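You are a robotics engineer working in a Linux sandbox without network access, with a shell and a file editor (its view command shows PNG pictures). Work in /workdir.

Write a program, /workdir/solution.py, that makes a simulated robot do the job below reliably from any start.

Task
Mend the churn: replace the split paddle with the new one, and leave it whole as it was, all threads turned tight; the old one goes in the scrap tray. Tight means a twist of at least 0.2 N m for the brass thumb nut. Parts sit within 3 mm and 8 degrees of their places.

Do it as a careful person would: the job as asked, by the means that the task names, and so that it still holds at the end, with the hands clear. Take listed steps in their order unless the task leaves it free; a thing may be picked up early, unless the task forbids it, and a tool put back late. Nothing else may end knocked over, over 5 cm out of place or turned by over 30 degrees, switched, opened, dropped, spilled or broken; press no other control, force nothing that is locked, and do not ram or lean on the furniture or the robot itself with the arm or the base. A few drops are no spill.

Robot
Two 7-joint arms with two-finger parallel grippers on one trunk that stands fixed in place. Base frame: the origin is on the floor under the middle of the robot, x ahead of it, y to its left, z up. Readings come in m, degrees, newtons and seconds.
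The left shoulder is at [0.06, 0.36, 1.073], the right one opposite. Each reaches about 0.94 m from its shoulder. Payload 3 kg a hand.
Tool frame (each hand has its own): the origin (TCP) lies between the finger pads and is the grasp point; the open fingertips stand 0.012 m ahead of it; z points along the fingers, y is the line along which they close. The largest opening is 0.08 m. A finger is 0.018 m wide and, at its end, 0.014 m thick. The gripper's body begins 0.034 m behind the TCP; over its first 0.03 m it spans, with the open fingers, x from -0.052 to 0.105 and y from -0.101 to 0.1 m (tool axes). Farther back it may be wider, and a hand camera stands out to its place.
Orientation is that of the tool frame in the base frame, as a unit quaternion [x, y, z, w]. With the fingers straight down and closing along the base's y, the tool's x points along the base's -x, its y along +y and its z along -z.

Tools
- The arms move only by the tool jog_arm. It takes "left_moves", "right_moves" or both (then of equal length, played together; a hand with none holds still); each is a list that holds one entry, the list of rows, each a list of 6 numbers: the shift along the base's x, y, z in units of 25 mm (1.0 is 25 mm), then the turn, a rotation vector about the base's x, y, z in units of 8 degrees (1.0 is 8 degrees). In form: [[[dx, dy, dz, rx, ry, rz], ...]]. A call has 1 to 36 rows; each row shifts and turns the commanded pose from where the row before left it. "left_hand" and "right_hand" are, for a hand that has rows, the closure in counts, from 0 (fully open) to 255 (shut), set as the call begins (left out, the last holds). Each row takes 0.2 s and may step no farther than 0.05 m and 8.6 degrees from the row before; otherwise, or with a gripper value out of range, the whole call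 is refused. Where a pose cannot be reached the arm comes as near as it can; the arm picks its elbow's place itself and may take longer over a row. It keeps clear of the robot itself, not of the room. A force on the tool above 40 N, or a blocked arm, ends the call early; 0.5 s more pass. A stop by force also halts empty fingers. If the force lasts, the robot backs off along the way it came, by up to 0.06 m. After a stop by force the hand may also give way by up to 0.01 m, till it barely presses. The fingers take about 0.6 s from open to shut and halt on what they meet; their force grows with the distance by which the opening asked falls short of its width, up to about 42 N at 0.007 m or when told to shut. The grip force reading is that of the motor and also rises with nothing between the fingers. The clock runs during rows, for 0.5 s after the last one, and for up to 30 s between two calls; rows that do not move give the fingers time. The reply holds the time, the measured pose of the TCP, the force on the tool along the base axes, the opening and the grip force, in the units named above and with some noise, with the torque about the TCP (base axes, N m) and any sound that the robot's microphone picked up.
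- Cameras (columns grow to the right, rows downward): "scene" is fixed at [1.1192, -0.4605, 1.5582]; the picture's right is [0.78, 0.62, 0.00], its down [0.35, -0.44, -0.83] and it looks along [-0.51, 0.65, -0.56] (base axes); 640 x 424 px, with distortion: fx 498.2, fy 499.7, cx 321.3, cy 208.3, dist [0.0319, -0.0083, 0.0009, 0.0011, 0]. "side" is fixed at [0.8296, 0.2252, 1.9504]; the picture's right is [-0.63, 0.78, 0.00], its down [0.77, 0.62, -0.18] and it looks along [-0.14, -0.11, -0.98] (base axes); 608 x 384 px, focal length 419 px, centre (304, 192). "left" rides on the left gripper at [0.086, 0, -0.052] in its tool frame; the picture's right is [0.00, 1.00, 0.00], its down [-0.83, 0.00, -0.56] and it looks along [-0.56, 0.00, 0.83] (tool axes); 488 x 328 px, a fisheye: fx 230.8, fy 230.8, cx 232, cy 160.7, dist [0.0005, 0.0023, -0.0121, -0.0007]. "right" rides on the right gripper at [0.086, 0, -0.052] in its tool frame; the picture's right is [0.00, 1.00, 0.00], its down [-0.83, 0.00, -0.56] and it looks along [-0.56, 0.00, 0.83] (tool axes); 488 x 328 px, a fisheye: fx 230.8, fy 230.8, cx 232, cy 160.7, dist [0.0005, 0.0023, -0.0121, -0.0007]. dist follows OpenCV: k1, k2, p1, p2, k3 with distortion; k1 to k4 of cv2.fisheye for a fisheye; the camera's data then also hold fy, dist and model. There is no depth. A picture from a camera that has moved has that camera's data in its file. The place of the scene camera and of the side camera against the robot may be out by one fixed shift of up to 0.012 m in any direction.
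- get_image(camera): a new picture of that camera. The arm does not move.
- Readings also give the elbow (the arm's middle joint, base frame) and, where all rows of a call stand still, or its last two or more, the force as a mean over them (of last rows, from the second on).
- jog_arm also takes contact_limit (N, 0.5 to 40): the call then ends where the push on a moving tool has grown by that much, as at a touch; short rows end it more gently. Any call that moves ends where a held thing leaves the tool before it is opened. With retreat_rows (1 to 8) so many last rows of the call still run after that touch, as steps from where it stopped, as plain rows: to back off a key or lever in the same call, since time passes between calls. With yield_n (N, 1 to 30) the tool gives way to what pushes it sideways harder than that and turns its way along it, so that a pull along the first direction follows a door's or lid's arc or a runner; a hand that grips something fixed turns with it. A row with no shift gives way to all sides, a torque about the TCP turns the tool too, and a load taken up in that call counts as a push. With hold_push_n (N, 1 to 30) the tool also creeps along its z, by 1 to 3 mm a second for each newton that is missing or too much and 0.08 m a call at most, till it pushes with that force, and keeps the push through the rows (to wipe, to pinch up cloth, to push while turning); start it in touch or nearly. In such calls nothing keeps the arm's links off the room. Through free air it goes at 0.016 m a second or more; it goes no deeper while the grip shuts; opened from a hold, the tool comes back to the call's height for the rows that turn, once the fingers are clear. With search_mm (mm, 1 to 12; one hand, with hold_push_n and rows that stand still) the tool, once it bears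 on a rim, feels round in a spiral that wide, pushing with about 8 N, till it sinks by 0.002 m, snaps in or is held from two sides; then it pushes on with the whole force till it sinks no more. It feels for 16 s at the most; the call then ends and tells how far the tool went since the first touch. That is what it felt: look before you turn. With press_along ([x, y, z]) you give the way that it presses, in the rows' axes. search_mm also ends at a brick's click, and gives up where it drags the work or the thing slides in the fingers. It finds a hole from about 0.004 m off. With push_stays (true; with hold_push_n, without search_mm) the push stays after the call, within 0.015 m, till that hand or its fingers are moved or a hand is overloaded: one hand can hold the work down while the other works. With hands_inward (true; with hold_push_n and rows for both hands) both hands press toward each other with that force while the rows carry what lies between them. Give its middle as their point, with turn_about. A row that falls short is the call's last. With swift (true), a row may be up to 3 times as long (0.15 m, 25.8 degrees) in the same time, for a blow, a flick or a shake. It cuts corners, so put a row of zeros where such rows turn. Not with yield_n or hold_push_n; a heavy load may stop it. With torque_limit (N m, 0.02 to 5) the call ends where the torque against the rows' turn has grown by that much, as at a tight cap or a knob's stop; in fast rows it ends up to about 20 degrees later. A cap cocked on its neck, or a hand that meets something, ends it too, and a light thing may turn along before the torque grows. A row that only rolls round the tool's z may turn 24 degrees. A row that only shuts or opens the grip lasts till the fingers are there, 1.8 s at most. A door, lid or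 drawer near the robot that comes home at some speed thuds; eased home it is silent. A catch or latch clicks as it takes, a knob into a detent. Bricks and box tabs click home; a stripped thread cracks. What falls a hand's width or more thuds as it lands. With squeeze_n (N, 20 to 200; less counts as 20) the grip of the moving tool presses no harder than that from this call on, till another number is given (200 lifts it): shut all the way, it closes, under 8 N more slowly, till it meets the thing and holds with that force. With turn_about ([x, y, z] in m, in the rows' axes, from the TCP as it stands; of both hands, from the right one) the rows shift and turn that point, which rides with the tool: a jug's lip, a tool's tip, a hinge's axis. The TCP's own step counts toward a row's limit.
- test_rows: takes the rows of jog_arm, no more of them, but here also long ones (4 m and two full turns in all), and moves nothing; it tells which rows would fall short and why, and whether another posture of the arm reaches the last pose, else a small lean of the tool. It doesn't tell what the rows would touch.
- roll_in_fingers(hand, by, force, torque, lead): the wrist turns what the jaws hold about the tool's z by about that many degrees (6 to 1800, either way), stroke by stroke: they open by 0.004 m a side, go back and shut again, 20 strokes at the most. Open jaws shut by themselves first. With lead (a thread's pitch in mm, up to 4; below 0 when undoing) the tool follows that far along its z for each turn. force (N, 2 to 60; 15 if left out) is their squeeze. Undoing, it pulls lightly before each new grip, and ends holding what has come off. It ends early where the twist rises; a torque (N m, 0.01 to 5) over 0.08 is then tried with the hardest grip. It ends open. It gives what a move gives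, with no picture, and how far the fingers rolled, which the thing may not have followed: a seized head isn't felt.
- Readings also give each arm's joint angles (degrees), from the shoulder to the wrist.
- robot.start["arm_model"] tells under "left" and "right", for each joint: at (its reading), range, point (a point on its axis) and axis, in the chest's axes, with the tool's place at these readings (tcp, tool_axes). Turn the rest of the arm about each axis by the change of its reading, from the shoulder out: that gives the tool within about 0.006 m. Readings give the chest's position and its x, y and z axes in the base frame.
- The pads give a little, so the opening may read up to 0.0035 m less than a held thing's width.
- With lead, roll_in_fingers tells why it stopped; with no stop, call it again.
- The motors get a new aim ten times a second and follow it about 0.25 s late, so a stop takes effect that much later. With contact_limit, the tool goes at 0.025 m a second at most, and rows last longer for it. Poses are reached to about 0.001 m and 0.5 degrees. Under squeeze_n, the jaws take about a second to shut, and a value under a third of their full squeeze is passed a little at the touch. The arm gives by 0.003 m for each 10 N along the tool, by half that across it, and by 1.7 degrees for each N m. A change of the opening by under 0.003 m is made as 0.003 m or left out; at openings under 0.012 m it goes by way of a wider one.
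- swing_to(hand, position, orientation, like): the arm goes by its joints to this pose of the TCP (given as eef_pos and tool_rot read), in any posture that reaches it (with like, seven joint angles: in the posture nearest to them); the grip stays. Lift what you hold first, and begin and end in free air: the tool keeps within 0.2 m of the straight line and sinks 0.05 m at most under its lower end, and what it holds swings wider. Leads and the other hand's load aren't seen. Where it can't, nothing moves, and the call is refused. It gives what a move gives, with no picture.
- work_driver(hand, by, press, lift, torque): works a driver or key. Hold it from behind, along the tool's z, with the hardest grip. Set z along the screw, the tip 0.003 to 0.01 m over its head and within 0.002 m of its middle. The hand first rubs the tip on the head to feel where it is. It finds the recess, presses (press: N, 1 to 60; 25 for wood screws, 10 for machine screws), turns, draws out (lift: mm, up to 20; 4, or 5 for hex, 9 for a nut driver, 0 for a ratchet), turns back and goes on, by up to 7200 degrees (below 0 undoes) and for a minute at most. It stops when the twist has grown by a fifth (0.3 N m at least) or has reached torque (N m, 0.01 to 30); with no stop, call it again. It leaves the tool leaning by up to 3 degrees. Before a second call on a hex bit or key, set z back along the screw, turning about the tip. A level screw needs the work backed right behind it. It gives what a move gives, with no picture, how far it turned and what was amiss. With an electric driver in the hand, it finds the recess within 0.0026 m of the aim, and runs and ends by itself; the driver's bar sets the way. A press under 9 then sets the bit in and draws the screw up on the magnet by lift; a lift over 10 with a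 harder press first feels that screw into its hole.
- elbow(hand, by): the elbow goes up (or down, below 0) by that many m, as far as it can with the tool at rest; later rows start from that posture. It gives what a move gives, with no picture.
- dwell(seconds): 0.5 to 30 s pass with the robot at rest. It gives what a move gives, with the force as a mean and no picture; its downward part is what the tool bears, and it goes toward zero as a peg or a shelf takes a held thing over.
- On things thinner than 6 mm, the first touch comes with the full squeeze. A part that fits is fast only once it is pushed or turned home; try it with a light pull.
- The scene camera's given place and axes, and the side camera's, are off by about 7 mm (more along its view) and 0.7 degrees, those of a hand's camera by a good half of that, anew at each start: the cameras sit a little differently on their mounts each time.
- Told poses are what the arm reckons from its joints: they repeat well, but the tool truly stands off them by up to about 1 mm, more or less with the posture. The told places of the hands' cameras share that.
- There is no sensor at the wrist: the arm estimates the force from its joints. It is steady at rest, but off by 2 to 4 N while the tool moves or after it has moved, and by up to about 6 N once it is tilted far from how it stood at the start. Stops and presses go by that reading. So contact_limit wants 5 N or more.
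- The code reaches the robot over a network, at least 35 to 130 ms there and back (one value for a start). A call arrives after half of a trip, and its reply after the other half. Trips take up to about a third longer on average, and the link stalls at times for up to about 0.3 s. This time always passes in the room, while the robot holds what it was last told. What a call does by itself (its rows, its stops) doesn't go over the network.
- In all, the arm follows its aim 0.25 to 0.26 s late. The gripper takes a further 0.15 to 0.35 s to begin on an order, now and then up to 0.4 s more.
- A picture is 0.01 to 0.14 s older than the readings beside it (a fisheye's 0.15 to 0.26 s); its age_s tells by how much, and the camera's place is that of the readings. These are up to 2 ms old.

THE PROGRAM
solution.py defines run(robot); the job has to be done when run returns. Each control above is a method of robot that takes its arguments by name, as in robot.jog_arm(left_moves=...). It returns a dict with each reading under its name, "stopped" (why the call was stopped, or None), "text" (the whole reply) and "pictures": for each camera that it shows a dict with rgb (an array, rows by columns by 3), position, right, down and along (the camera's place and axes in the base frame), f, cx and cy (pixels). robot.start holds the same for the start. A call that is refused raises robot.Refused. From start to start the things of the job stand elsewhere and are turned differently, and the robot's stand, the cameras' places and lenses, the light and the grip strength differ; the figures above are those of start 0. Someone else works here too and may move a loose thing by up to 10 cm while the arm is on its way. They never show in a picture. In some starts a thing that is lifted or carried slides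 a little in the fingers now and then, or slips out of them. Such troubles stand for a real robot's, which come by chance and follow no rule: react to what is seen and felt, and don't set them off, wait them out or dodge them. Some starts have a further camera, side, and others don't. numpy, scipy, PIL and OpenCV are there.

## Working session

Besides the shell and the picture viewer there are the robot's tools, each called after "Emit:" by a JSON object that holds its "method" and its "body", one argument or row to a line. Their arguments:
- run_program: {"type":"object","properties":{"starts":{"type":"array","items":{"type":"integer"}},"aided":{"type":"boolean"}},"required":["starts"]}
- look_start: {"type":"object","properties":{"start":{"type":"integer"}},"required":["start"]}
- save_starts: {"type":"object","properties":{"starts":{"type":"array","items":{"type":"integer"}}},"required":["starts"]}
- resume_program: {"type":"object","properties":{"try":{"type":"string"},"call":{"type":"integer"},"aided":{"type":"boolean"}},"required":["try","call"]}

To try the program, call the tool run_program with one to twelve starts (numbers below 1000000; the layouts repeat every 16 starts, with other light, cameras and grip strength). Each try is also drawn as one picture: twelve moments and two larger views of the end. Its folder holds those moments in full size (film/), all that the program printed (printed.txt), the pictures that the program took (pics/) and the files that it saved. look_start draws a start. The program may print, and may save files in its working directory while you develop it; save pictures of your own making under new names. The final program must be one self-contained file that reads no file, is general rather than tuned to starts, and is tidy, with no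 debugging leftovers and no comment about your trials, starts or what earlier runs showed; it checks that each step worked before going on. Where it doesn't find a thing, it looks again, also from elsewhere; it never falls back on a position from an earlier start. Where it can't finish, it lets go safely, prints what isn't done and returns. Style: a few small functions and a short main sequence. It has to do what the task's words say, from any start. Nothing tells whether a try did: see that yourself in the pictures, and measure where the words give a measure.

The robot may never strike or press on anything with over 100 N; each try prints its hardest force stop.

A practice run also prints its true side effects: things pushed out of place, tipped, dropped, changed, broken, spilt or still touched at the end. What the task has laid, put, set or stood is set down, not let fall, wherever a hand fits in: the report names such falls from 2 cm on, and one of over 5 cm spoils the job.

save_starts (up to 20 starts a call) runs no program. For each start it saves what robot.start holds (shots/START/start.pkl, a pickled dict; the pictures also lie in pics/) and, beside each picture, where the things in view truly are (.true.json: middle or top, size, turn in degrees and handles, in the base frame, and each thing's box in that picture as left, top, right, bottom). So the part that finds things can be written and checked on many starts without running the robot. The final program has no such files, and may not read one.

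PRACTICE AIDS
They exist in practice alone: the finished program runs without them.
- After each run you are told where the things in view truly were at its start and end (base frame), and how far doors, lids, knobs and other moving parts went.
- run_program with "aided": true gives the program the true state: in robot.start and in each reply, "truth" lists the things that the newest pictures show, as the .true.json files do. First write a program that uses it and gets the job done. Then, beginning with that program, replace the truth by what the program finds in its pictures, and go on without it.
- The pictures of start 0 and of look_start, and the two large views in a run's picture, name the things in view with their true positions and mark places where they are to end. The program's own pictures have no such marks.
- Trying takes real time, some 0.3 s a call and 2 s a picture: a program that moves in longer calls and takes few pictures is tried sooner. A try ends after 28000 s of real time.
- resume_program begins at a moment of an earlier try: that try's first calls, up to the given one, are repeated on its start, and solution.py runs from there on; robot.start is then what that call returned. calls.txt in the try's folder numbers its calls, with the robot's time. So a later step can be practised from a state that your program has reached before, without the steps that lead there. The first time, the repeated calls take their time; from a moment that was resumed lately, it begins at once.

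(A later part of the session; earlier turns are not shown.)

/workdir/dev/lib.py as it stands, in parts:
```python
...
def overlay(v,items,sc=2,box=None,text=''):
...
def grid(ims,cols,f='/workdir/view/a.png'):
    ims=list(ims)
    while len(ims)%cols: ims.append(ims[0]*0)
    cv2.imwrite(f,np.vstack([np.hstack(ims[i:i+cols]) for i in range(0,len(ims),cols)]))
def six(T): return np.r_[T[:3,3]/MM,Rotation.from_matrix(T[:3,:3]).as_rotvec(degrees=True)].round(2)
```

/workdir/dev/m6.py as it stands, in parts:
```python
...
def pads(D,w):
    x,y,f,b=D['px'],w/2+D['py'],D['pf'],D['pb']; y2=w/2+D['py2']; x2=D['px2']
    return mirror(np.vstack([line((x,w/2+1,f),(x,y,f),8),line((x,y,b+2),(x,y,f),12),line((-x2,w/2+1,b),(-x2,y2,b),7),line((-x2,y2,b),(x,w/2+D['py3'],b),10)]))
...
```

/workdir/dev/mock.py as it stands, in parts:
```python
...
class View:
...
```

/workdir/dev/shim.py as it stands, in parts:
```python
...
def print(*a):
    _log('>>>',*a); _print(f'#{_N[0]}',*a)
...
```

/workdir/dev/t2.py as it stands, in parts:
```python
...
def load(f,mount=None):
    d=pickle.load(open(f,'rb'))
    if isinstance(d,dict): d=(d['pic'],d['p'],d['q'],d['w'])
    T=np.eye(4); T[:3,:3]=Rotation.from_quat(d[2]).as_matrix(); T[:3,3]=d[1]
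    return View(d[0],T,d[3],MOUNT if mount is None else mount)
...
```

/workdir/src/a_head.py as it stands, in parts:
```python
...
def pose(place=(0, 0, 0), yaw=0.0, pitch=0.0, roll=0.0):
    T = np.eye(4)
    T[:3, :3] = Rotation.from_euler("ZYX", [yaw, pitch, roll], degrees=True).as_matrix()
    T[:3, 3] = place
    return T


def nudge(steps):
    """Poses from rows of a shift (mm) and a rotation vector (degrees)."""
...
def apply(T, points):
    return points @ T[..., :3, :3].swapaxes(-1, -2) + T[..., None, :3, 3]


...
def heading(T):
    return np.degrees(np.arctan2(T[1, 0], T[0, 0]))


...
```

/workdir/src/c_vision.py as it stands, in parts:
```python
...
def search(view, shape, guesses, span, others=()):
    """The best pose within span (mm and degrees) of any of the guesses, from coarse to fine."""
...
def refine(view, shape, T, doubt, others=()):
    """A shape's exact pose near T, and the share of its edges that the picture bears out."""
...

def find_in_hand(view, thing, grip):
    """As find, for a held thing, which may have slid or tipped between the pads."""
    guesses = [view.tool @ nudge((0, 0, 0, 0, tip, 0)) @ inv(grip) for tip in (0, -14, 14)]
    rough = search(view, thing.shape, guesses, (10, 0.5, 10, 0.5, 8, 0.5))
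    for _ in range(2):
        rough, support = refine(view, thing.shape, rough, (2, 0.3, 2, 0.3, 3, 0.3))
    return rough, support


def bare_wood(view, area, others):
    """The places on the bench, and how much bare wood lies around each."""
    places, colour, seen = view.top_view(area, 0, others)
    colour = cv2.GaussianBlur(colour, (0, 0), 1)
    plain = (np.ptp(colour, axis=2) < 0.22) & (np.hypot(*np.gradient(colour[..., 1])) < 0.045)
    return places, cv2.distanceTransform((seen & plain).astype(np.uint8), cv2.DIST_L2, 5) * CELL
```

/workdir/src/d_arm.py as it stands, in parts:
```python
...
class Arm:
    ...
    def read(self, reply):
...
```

```bash
cd /workdir
cat > dev/t15.py <<'E'
import sys
exec(open('dev/lib.py').read())
ims=[]
for run,ns in [('013_start4',None),('013_start9',None)]:
    L=pickle.load(open(f'runs/{run}/log.pkl','rb'))
    for e in L:
        for name,th,(T,sup),mount in e.get('finds',[]):
            if name=='find_in_hand' and 'paddle' in th:
                t=[t for t in e['truth'] if t['name']==th]
                print(run,e['n'],th,six(T),round(sup,2),'tool',six(e['tool']@inv(DOWN)),t, 'centre',(T@pose((0,0,.022)))[:3,3])
                v=View(e['pic'],e['tool'],e['w'],mount)
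                if e['n']==76 and '4' in run[-1] or th=='new paddle': ims+= [overlay(v,[(PADDLE,T)],3,(110,60,360,300),f"{run} {e['n']}"),overlay(v,[],3,(110,60,360,300))]
grid(ims,2)
E
python3 dev/t15.py; sed -n '/=== fit/,/=== seat/p' runs/013_start9/log.txt | grep -v '^      | *$' | cut -c1-250 | sed 's/right_hand/h/'| tail -22
```

```text
013_start4 76 split paddle [688.77 242.43 912.72   0.98  16.24  -3.84] 0.69 tool [664.9  243.8  939.5    0.     0.23  -3.78] [{'name': 'split paddle', 'centre': [0.695, 0.243, 0.931], 'size': [0.086, 0.086, 0.044], 'yaw': -94.0, 'tilt': 0, 'foot_top_z': [0.908, 0.953]}] centre [0.6949 0.2419 0.9338]
013_start4 78 split paddle [678.92 415.17 903.46  -0.38 -16.2   -0.95] 0.79 tool [641.   415.8  924.3   -0.46 -15.87  -0.46] [{'name': 'split paddle', 'centre': [0.673, 0.416, 0.924], 'size': [0.086, 0.086, 0.044], 'yaw': -90.0, 'tilt': 16, 'foot_top_z': [0.891, 0.957]}] centre [0.6728 0.4154 0.9246]
013_start4 80 split paddle [666.26 415.41 910.02   0.24  15.86  -0.41] 0.73 tool [640.2  415.5  936.1   -0.11   0.57  -0.  ] [{'name': 'split paddle', 'centre': [0.671, 0.416, 0.927], 'size': [0.086, 0.086, 0.044], 'yaw': -90.0, 'tilt': 1, 'foot_top_z': [0.904, 0.949]}] centre [0.6723 0.4153 0.9312]
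013_start4 82 split paddle [661.24 414.98 901.61  -0.22 -15.48  -0.54] 0.85 tool [623.3  415.3  923.    -0.57 -15.17  -0.11] [{'name': 'split paddle', 'centre': [0.655, 0.416, 0.922], 'size': [0.086, 0.086, 0.044], 'yaw': -90.0, 'tilt': 15, 'foot_top_z': [0.889, 0.955]}] centre [0.6554 0.4151 0.9228]
013_start4 84 split paddle [666.14 415.57 909.68   0.41  15.41  -0.54] 0.65 tool [640.3  415.7  935.8   -0.34   0.34  -0.  ] [{'name': 'split paddle', 'centre': [0.671, 0.416, 0.926], 'size': [0.086, 0.086, 0.044], 'yaw': -90.0, 'tilt': 1, 'foot_top_z': [0.904, 0.949]}] centre [0.672  0.4154 0.9309]
013_start4 86 split paddle [671.25 415.33 895.78  -0.45   4.96  -0.31] 0.48 tool [639.8  415.6  923.8   -0.8  -15.06  -0.  ] [{'name': 'split paddle', 'centre': [0.672, 0.416, 0.923], 'size': [0.086, 0.086, 0.044], 'yaw': -90.0, 'tilt': 15, 'foot_top_z': [0.89, 0.956]}] centre [0.6731 0.4155 0.9177]
013_start4 94 split paddle [679.44 416.83 901.53   0.07 -14.69  -0.05] 0.78 tool [641.6  416.7  923.2   -0.57 -14.48   0.34] [{'name': 'split paddle', 'centre': [0.674, 0.417, 0.922], 'size': [0.086, 0.086, 0.044], 'yaw': -90.0, 'tilt': 15, 'foot_top_z': [0.889, 0.955]}] centre [0.6739 0.4168 0.9228]
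013_start4 96 split paddle [668.   417.32 909.27   0.28  15.61  -0.03] 0.64 tool [641.9  417.2  935.4   -0.46   0.46   0.46] [{'name': 'split paddle', 'centre': [0.672, 0.418, 0.926], 'size': [0.086, 0.086, 0.044], 'yaw': -89.0, 'tilt': 1, 'foot_top_z': [0.904, 0.949]}] centre [0.6739 0.4172 0.9305]
013_start9 72 split paddle [748.85 225.83 909.49   0.34  -0.66  -6.56] 0.8 tool [718.5  229.2  940.2    0.23  -0.11  -6.42] [{'name': 'split paddle', 'centre': [0.748, 0.226, 0.931], 'size': [0.086, 0.086, 0.044], 'yaw': -96.0, 'tilt': 0, 'foot_top_z': [0.908, 0.953]}] centre [0.7486 0.2257 0.9315]
013_start9 81 split paddle [748.4  230.11 906.71   0.37  -0.01  -6.77] 0.79 tool [718.4  233.6  937.7    0.11   0.8   -6.77] [{'name': 'split paddle', 'centre': [0.748, 0.23, 0.928], 'size': [0.086, 0.086, 0.044], 'yaw': -97.0, 'tilt': 0, 'foot_top_z': [0.905, 0.95]}] centre [0.7484 0.23   0.9287]
013_start9 89 split paddle [746.67 230.39 907.71   0.17   0.07  -6.63] 0.78 tool [716.7  233.9  938.8   -0.11   1.15  -6.65] [{'name': 'split paddle', 'centre': [0.746, 0.23, 0.929], 'size': [0.086, 0.086, 0.044], 'yaw': -97.0, 'tilt': 0, 'foot_top_z': [0.906, 0.951]}] centre [0.7467 0.2303 0.9297]
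013_start9 106 new paddle [ 677.45   51.66 1038.77    0.41   -5.8    -0.04] 0.57 tool [ 649.2    51.9  1065.9     0.    -28.02   -0.23] [{'name': 'new paddle', 'centre': [0.68, 0.052, 1.058], 'size': [0.086, 0.086, 0.044], 'yaw': -90.0, 'tilt': 0, 'foot_top_z': [1.036, 1.081]}] centre [0.6752 0.0515 1.0607]
#101 t165.1 R jog_ n1 d[-5.1,6.0,-1.8,0.0,-0.0,0.1] {} -> [843.9,-59.8,934.4,79.4,-27.7,-0.1] F[-0.7,-0.8,0.1] T[0.05,-0.2,-0.28] w0.046 q7 -74.1 
#102 t167.4 R jog_ n9 d[0.0,0.0,-45.0,-0.0,0.0,0.0] {'contact_limit': 8} -> [844.6,-59.6,889.2,79.4,-27.7,-0.1] F[-0.8,0.9,1.3] T[-0.3,-0.32,-0.13] w0.046 q7 -75.6 
#103 t169.2 R jog_ n1 d[0.0,0.0,0.0,0.0,0.0,0.0] {'squeeze_n': 200,'h': 255} -> [844.6,-59.6,889.3,79.3,-27.7,0.0] F[-0.9,0.8,1.4] T[-0.26,-0.29,-0.12] w0.006 q7 -75.6 
#104 t171.7 R jog_ n10 d[0.0,0.0,45.0,0.0,0.0,0.0] {'contact_limit': 15} -> [844.4,-59.7,934.4,79.2,-27.7,-0.1] F[-0.2,0.9,-0.6] T[-0.16,-0.19,-0.17] w0.006 q7 -73.8 
#105 t175.9 R jog_ n18 d[-195.7,111.0,132.1,-0.0,-0.0,-79.6] {} -> [649.2,51.9,1065.9,-0.3,-28.0,0.1] F[-0.9,0.5,-0.6] T[-0.18,-0.38,-0.14] w0.006 q7 41.8 
#106 t175.9 R get_ n0 d[0.0,0.0,0.0,0.0,0.0,0.0] {'camera': 'right'} -> [649.2,51.9,1065.9,-0.3,-28.0,0.1] F[-0.9,0.5,-0.6] T[-0.18,-0.38,-0.14] w0.006 q7 41.8 
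      truth {'new paddle': ([0.68, 0.052, 1.058], -90.0, 0), 'thumb nut': ([0.661, 0.387, 0.869], 25.0, 0), 'split paddle': ([0.748, 0.229, 0.886], -97.0, 0), 'scrap tray': ([0.746, 0.23, 0.871], -96.0, 0)}
      find_in_hand new paddle: [677.4, 51.7, 1038.8, -0.1, -5.8, 0.4] support 0.57 cpu 0.1
      find_near churn: [679.5, 49.1, 859.8, -0.1, 0.0, 0.0] support 0.83 cpu 0.1
#107 t176.9 R jog_ n1 d[5.2,-1.0,-2.8,-0.3,5.8,-0.0] {} -> [654.3,51.3,1063.9,-0.1,-22.0,-0.1] F[-0.6,0.6,-0.9] T[-0.12,-0.11,-0.24] w0.006 q7 36.6 
#108 t177.6 R jog_ n1 d[-0.1,-1.2,-0.2,-0.2,-0.1,-0.1] {} -> [654.2,49.7,1063.5,0.1,-22.3,-0.7] F[-0.4,1.4,-0.5] T[-0.24,-0.19,-0.27] w0.006 q7 36.9 
#109 t179.3 R jog_ n15 d[0.0,0.0,-71.8,0.0,0.0,0.0] {'contact_limit': 8} -> [653.4,49.8,1050.1,0.1,-22.5,-0.7] F[-1.6,0.2,-0.5] T[-0.14,-0.34,-0.1] w0.006 q7 37.2 STOP stopped in row 5 (right hand): the force on the tool changed by as much as was ask
#110 t180.3 R jog_ n12 d[0.0,0.0,-58.4,-0.0,0.0,0.0] {'contact_limit': 8} -> [653.7,49.5,1050.3,0.1,-22.4,-0.7] F[-2.1,-0.1,1.1] T[-0.26,-0.35,-0.09] w0.006 q7 37.3 STOP stopped in row 3 (right hand): the force on the tool changed by as much as was a
#111 t188.3 R jog_ n2 d[0.0,0.0,0.0,0.0,0.0,0.0] {'hold_push_n': 7,'search_mm': 4,'press_along': [0,0,-1]} -> [648.7,49.6,993.7,-0.7,-27.6,1.1] F[-1.1,0.3,0.2] T[-0.12,-0.29,-0.05] w0.006 q7 42.1 STOP stopped in row 2 (right hand): it sank and bears 
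      | the right tool went since the first touch: [-0.0048, 0.0001, -0.0563]
#112 t189.5 R jog_ n1 d[0.0,0.0,0.0,0.0,0.0,0.0] {'h': 108} -> [648.8,49.7,993.6,-0.7,-27.7,1.0] F[-0.6,0.7,-0.7] T[-0.11,-0.25,-0.03] w0.046 q7 42.2 
#113 t190.8 R jog_ n3 d[0.0,0.0,45.0,0.0,0.0,0.0] {} -> [648.7,49.3,1038.9,-0.7,-27.6,1.1] F[-0.5,0.1,-1.2] T[-0.07,-0.19,-0.08] w0.046 q7 42.0 
#114 t190.8 R get_ n0 d[0.0,0.0,0.0,0.0,0.0,0.0] {'camera': 'right'} -> [648.7,49.3,1038.9,-0.7,-27.6,1.1] F[-0.5,0.1,-1.2] T[-0.07,-0.19,-0.08] w0.046 q7 42.0 
      truth {'new paddle': ([0.68, 0.05, 0.986], -90.0, 0), 'thumb nut': ([0.661, 0.387, 0.869], 25.0, 0), 'split paddle': ([0.748, 0.229, 0.886], -97.0, 0), 'scrap tray': ([0.746, 0.23, 0.871], -96.0, 0)}
      find_near new paddle: [680.0, 49.7, 964.4, -0.2, 0.0, 0.0] support 0.82 cpu 0.1
   places {'churn': [679.9, 50.5, 860.5, -0.2, 0.0, 0.0], 'scrap tray': [748.2, 229.5, 858.5, 82.6, 0.0, 0.0], 'split paddle': [748.4, 229.7, 863.5, -7.5, 0.0, 0.0], 'new paddle': [680.0, 49.7, 964.4, -0.2, 0.0, 0.0], 'thumb nut': [660.3, 387.2, 861.
===== seat_nut
```

View /workdir/view/a.png

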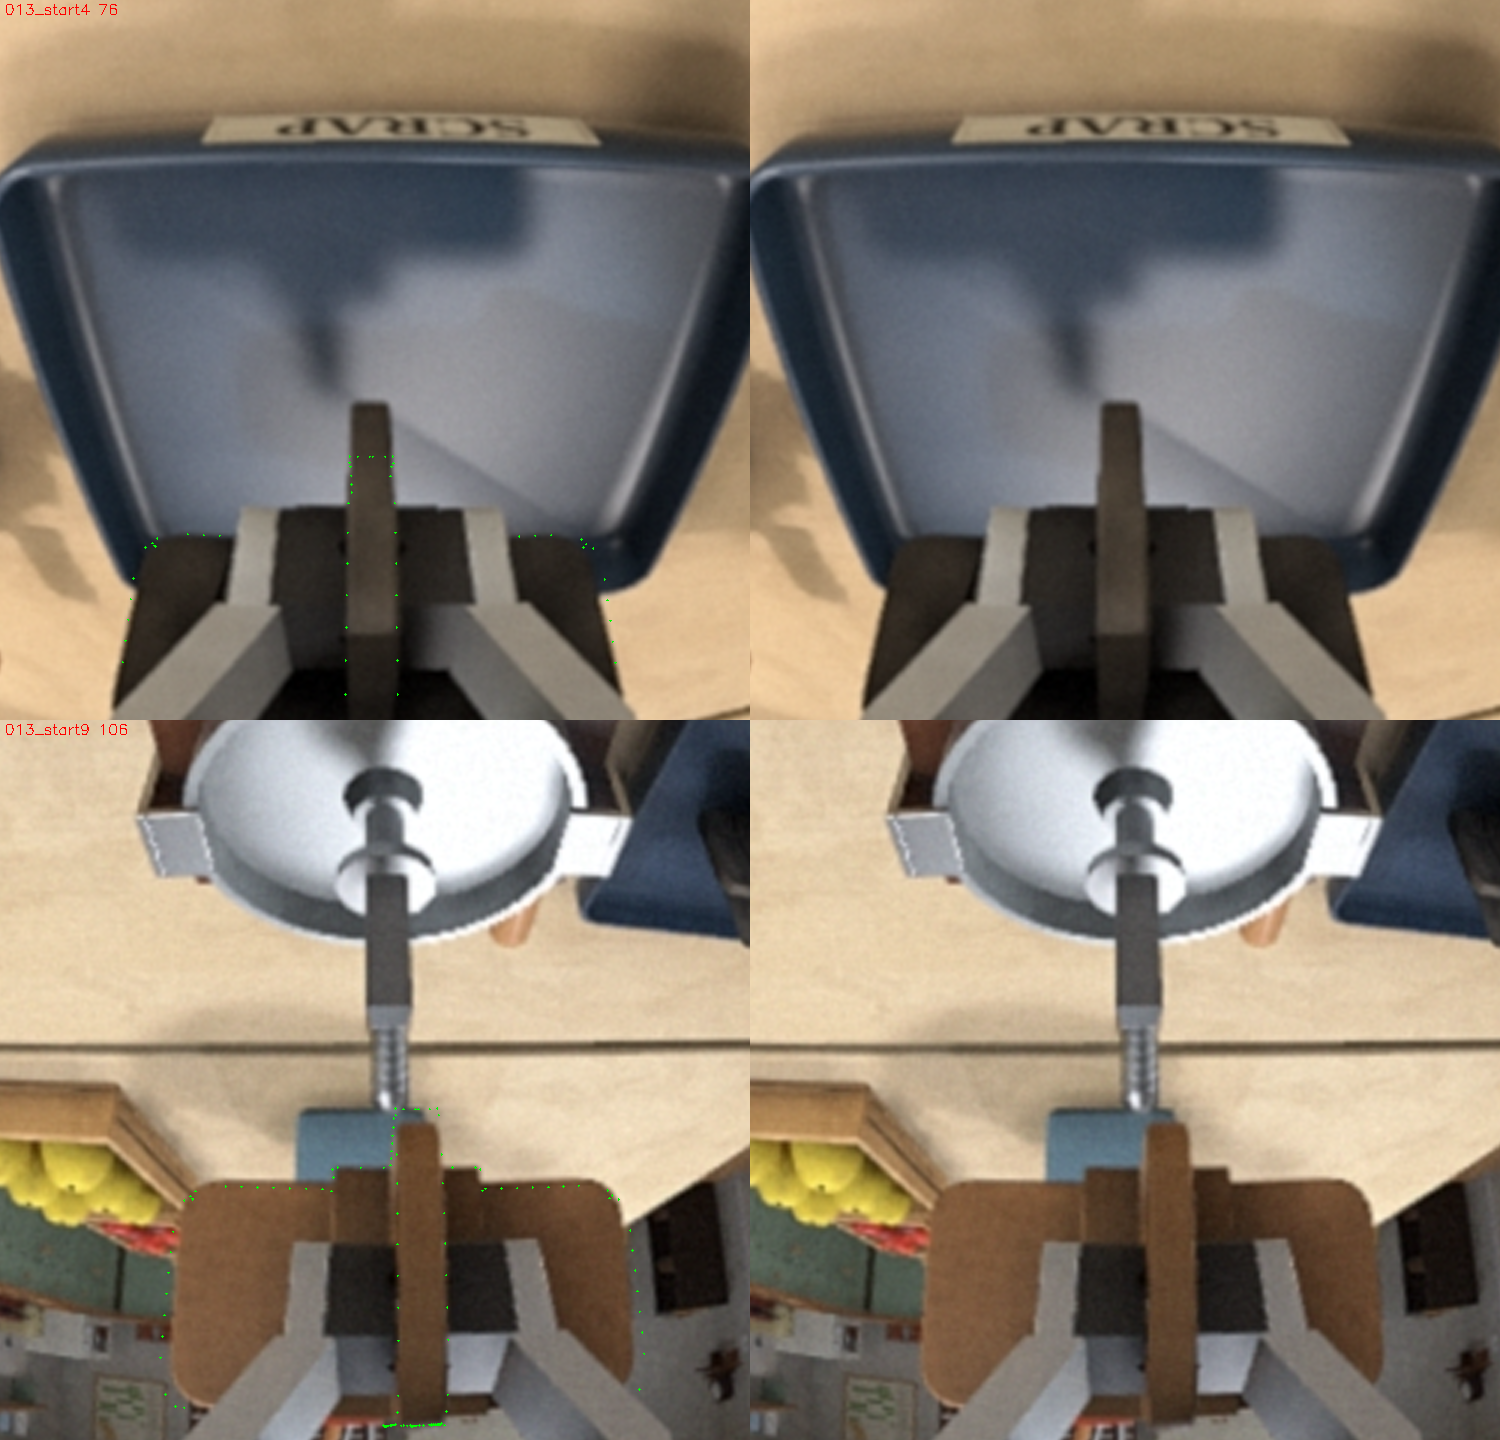

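```bash
cd /workdir; cat > dev/t16.py <<'E'
# in-hand data set: view, true pose
import sys
exec(open('dev/lib.py').read())
def inhand(runs):
    for run in runs:
        L=pickle.load(open(f'{run}/log.pkl','rb'))
        for e in L:
            for name,th,(T,sup),mount in e.get('finds',[]):
                if name=='find_in_hand' and e['truth']:
                    t=[t for t in e['truth'] if th in t['name']]
                    if t: yield run[5:],e,th,T,sup,mount,t[0]
if __name__=='__main__':
  for run,e,th,T,sup,mount,t in inhand(sorted(glob.glob(sys.argv[1]))):
    h=.022 if 'paddle' in th else .009
    c=apply(inv(e['tool']),np.array([t['centre']]))[0]/MM
    print(run,e['n'],th[:5],'true in tool',c.round(1),'tilt',t['tilt'],'| fit err',((T@pose((0,0,h)))[:3,3]-t['centre']).round(4)*1000,'tilt %.1f'%np.degrees(np.arccos(T[2,2])),'sup %.2f'%sup,'lean %.0f'%np.degrees(np.arccos(-e['tool'][2,2])))
E
python3 dev/t16.py 'runs/013*'
```

```text
013_start0 56 thumb true in tool [0.5 0.5 7.6] tilt 0 | fit err [-0.3 -0.4  1.5] tilt 0.5 sup 0.86 lean 0
013_start0 72 split true in tool [-30.3  -0.3   9.6] tilt 1 | fit err [0.5 0.6 1.8] tilt 0.9 sup 0.83 lean 0
013_start0 79 split true in tool [-30.2   0.3   9. ] tilt 0 | fit err [0.7 0.1 1.2] tilt 0.3 sup 0.81 lean 0
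013_start0 85 split true in tool [-30.6   0.5   8.5] tilt 1 | fit err [ 0.3 -0.1  1.2] tilt 0.8 sup 0.81 lean 1
013_start0 94 split true in tool [-30.7   0.3   8.5] tilt 1 | fit err [0.5 0.  1.3] tilt 0.5 sup 0.80 lean 2
013_start1 64 thumb true in tool [0.4 0.3 7.4] tilt 0 | fit err [-0.3 -0.2  0.8] tilt 0.4 sup 0.87 lean 0
013_start1 79 split true in tool [-31.    0.6   9.7] tilt 0 | fit err [ 0.2 -0.4  0.1] tilt 0.4 sup 0.76 lean 0
013_start1 96 new p true in tool [-24.9  -0.1  19.2] tilt 0 | fit err [ 0.7 -0.  -0.2] tilt 0.3 sup 0.86 lean 21
013_start1 112 thumb true in tool [0.2 0.5 7.5] tilt 0 | fit err [-0.6 -0.4  1.2] tilt 0.7 sup 0.92 lean 0
013_start2 54 thumb true in tool [ 0.1 -0.1  7.6] tilt 0 | fit err [-0.4  0.2  1.2] tilt 0.5 sup 0.92 lean 0
013_start2 69 split true in tool [-29.6   0.5   9.9] tilt 0 | fit err [ 0.4 -0.3  0.6] tilt 0.4 sup 0.80 lean 0
013_start2 87 new p true in tool [-32.1  -0.3   8.8] tilt 0 | fit err [0.9 0.2 0.2] tilt 0.1 sup 0.81 lean 0
013_start2 105 thumb true in tool [-0.1  0.3  7. ] tilt 0 | fit err [-0.3 -0.1  1.1] tilt 0.4 sup 0.89 lean 0
013_start24 58 thumb true in tool [-0.4 -0.   8.1] tilt 0 | fit err [-0.6 -0.   1.3] tilt 0.4 sup 0.87 lean nan
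013_start24 71 split true in tool [-30.8   0.3   9.1] tilt 0 | fit err [ 0.2 -0.3  0.5] tilt 0.2 sup 0.80 lean 0
013_start24 84 new p true in tool [-30.    0.1   9.8] tilt 0 | fit err [ 0.3 -0.1  0.5] tilt 0.3 sup 0.76 lean 0
013_start24 99 thumb true in tool [0.3 0.4 7.5] tilt 0 | fit err [-0.6 -0.4  1.2] tilt 0.3 sup 0.81 lean 0
013_start3 56 thumb true in tool [0.2 0.2 6.8] tilt 0 | fit err [-0.6  0.   0.6] tilt 0.4 sup 0.90 lean nan
013_start3 70 split true in tool [-29.9  -0.5   9.7] tilt 0 | fit err [0.4 0.6 0.7] tilt 0.5 sup 0.74 lean 0
013_start4 59 thumb true in tool [0.6 0.8 7.2] tilt 1 | fit err [-0.1 -0.6  0.9] tilt 0.9 sup 0.85 lean nan
013_start4 76 split true in tool [-30.1   1.2   8.4] tilt 0 | fit err [-0.1 -1.1  2.8] tilt 16.3 sup 0.69 lean 0
013_start4 78 split true in tool [-30.7   0.5   9. ] tilt 16 | fit err [-0.2 -0.6  0.6] tilt 16.2 sup 0.79 lean 16
013_start4 80 split true in tool [-30.9   0.5   8.8] tilt 1 | fit err [ 1.3 -0.7  4.2] tilt 15.9 sup 0.73 lean 1
013_start4 82 split true in tool [-30.3   0.8   9.3] tilt 15 | fit err [ 0.4 -0.9  0.8] tilt 15.5 sup 0.85 lean 15
013_start4 84 split true in tool [-30.8   0.4   9.6] tilt 1 | fit err [ 1.  -0.6  4.9] tilt 15.4 sup 0.65 lean 0
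013_start4 86 split true in tool [-30.9   0.5   9.1] tilt 15 | fit err [ 1.1 -0.5 -5.3] tilt 5.0 sup 0.48 lean 15
013_start4 94 split true in tool [-31.1   0.2   9.3] tilt 15 | fit err [-0.1 -0.2  0.8] tilt 14.7 sup 0.78 lean 14
013_start4 96 split true in tool [-30.2   0.6   9.2] tilt 1 | fit err [ 1.9 -0.8  4.5] tilt 15.6 sup 0.64 lean 1
013_start5 55 thumb true in tool [ 0.2 -0.4  8.7] tilt 0 | fit err [-0.3  0.5  1.6] tilt 0.3 sup 0.89 lean 0
013_start5 70 split true in tool [-31.3   0.2   9.9] tilt 0 | fit err [-0.1 -0.1  0.9] tilt 0.4 sup 0.83 lean 0
013_start5 84 new p true in tool [-31.4  -0.2  10.1] tilt 0 | fit err [0.1 0.3 1. ] tilt 0.6 sup 0.85 lean 0
013_start5 103 thumb true in tool [ 2.  -0.1  8. ] tilt 1 | fit err [-1.5  0.1  1.5] tilt 0.8 sup 0.91 lean 21
013_start9 57 thumb true in tool [ 0.2 -0.2  8.4] tilt 0 | fit err [-0.6  0.2  1. ] tilt 0.3 sup 0.90 lean 0
013_start9 72 split true in tool [-29.7   0.1   9.3] tilt 0 | fit err [ 0.6 -0.3  0.5] tilt 0.7 sup 0.80 lean 0
013_start9 81 split true in tool [-30.   -0.1   9.3] tilt 0 | fit err [ 0.4 -0.   0.7] tilt 0.4 sup 0.79 lean 1
013_start9 89 split true in tool [-29.7  -0.4   9.2] tilt 0 | fit err [0.7 0.3 0.7] tilt 0.2 sup 0.78 lean 1
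013_start9 106 new p true in tool [-23.5   0.2  21.4] tilt 0 | fit err [-4.8 -0.5  2.7] tilt 5.8 sup 0.57 lean 28
013_start9 124 thumb true in tool [-1.1 -0.5  7.4] tilt 0 | fit err [-0.8  0.7  0.9] tilt 0.8 sup 0.89 lean 0/workdir/dev/t16.py:16: RuntimeWarning: invalid value encountered in arccos
  print(run,e['n'],th[:5],'true in tool',c.round(1),'tilt',t['tilt'],'| fit err',((T@pose((0,0,h)))[:3,3]-t['centre']).round(4)*1000,'tilt %.1f'%np.degrees(np.arccos(T[2,2])),'sup %.2f'%sup,'lean %.0f'%np.degrees(np.arccos(-e['tool'][2,2])))
```

```bash
cd /workdir; python3 - <<'E'
p='src/c_vision.py'; s=open(p).read()
a=s.index('def find_in_hand'); b=s.index('def bare_wood')
s=s[:a]+'''def find_in_hand(view, thing, grip):
    """As find, for a held thing, which may have slid or tipped between the pads."""
    def fit(T):
        for _ in range(2):
            T, support = refine(view, thing.shape, T, (2, 0.3, 2, 0.3, 3, 0.3))
        return T, support

    as_gripped = fit(view.tool @ inv(grip))
    if as_gripped[1] > 0.72:
        return as_gripped
    tipped = [view.tool @ nudge((0, 0, 0, 0, tip, 0)) @ inv(grip) for tip in range(-30, 31, 6)]
    slid = [fit(search(view, thing.shape, [T], (9, 0.5, 9, 0.5, 3, 0.5))) for T in tipped]
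    return max([as_gripped, *[(T, support - 0.03) for T, support in slid]], key=lambda found: found[1])


'''+s[b:]
open(p,'w').write(s)
E
cat > dev/t17.py <<'E'
import sys
src=open('dev/t16.py').read().split("if __name__")[0]; exec(src)
Arm=lambda *a:None; job=Job(None); rng=np.random.default_rng(int(sys.argv[2])); res=[]
for run,e,th,T,sup,mount,t in inhand(sorted(glob.glob(sys.argv[1]))):
    thing=job.nut if 'nut' in th else job.new; h=.022 if 'paddle' in th else .009
    v=View(e['pic'],e['tool'],e['w'],mount)
    # true pose: upright unless tilt>3 (then along tool)
    yaw=heading(e['tool']@inv(DOWN))
    R=pose(yaw=yaw) if t['tilt']<3 else pose()@np.block([[(e['tool']@inv(DOWN))[:3,:3],np.zeros((3,1))],[np.zeros((1,3)),np.ones((1,1))]])
    G=pose(t['centre'])@R@pose((0,0,-h+.0007))
    out=[]
    for k in range(3):
        d=rng.uniform(-1,1,3)*([1,1,1] if k==0 else [3,4,6] if k==1 else [5,7,22])
        grip=inv(nudge((d[0],0,d[1],0,d[2],0))@inv(e['tool'])@G)
        F,s=find_in_hand(v,thing,grip); err=norm((F@pose((0,0,h))-G@pose((0,0,h)))[:3,3])/MM; a=np.degrees(np.arccos(min(1,F[:3,2]@G[:3,2])))
        out.append('%s%.1fmm %.1fdeg s%.2f'%('**' if err>1.8 or a>2.5 else '  ',err,a,s)); res.append((k,err>1.8 or a>2.5))
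    if '**' in ''.join(out): print(run,e['n'],th[:5],*out)
print([np.mean([b for k,b in res if k==j]) for j in range(3)],len(res)/3)
E
time (python3 dev/t17.py 'runs/013*' 0 & python3 dev/t17.py 'runs/013*' 1 > /tmp/b; wait; cat /tmp/b)
```

```text
[np.float64(0.0), np.float64(0.0), np.float64(0.0)] 38.0
[np.float64(0.0), np.float64(0.0), np.float64(0.0)] 38.0
real	0m27.167s
user	0m50.333s
sys	0m0.686s
```

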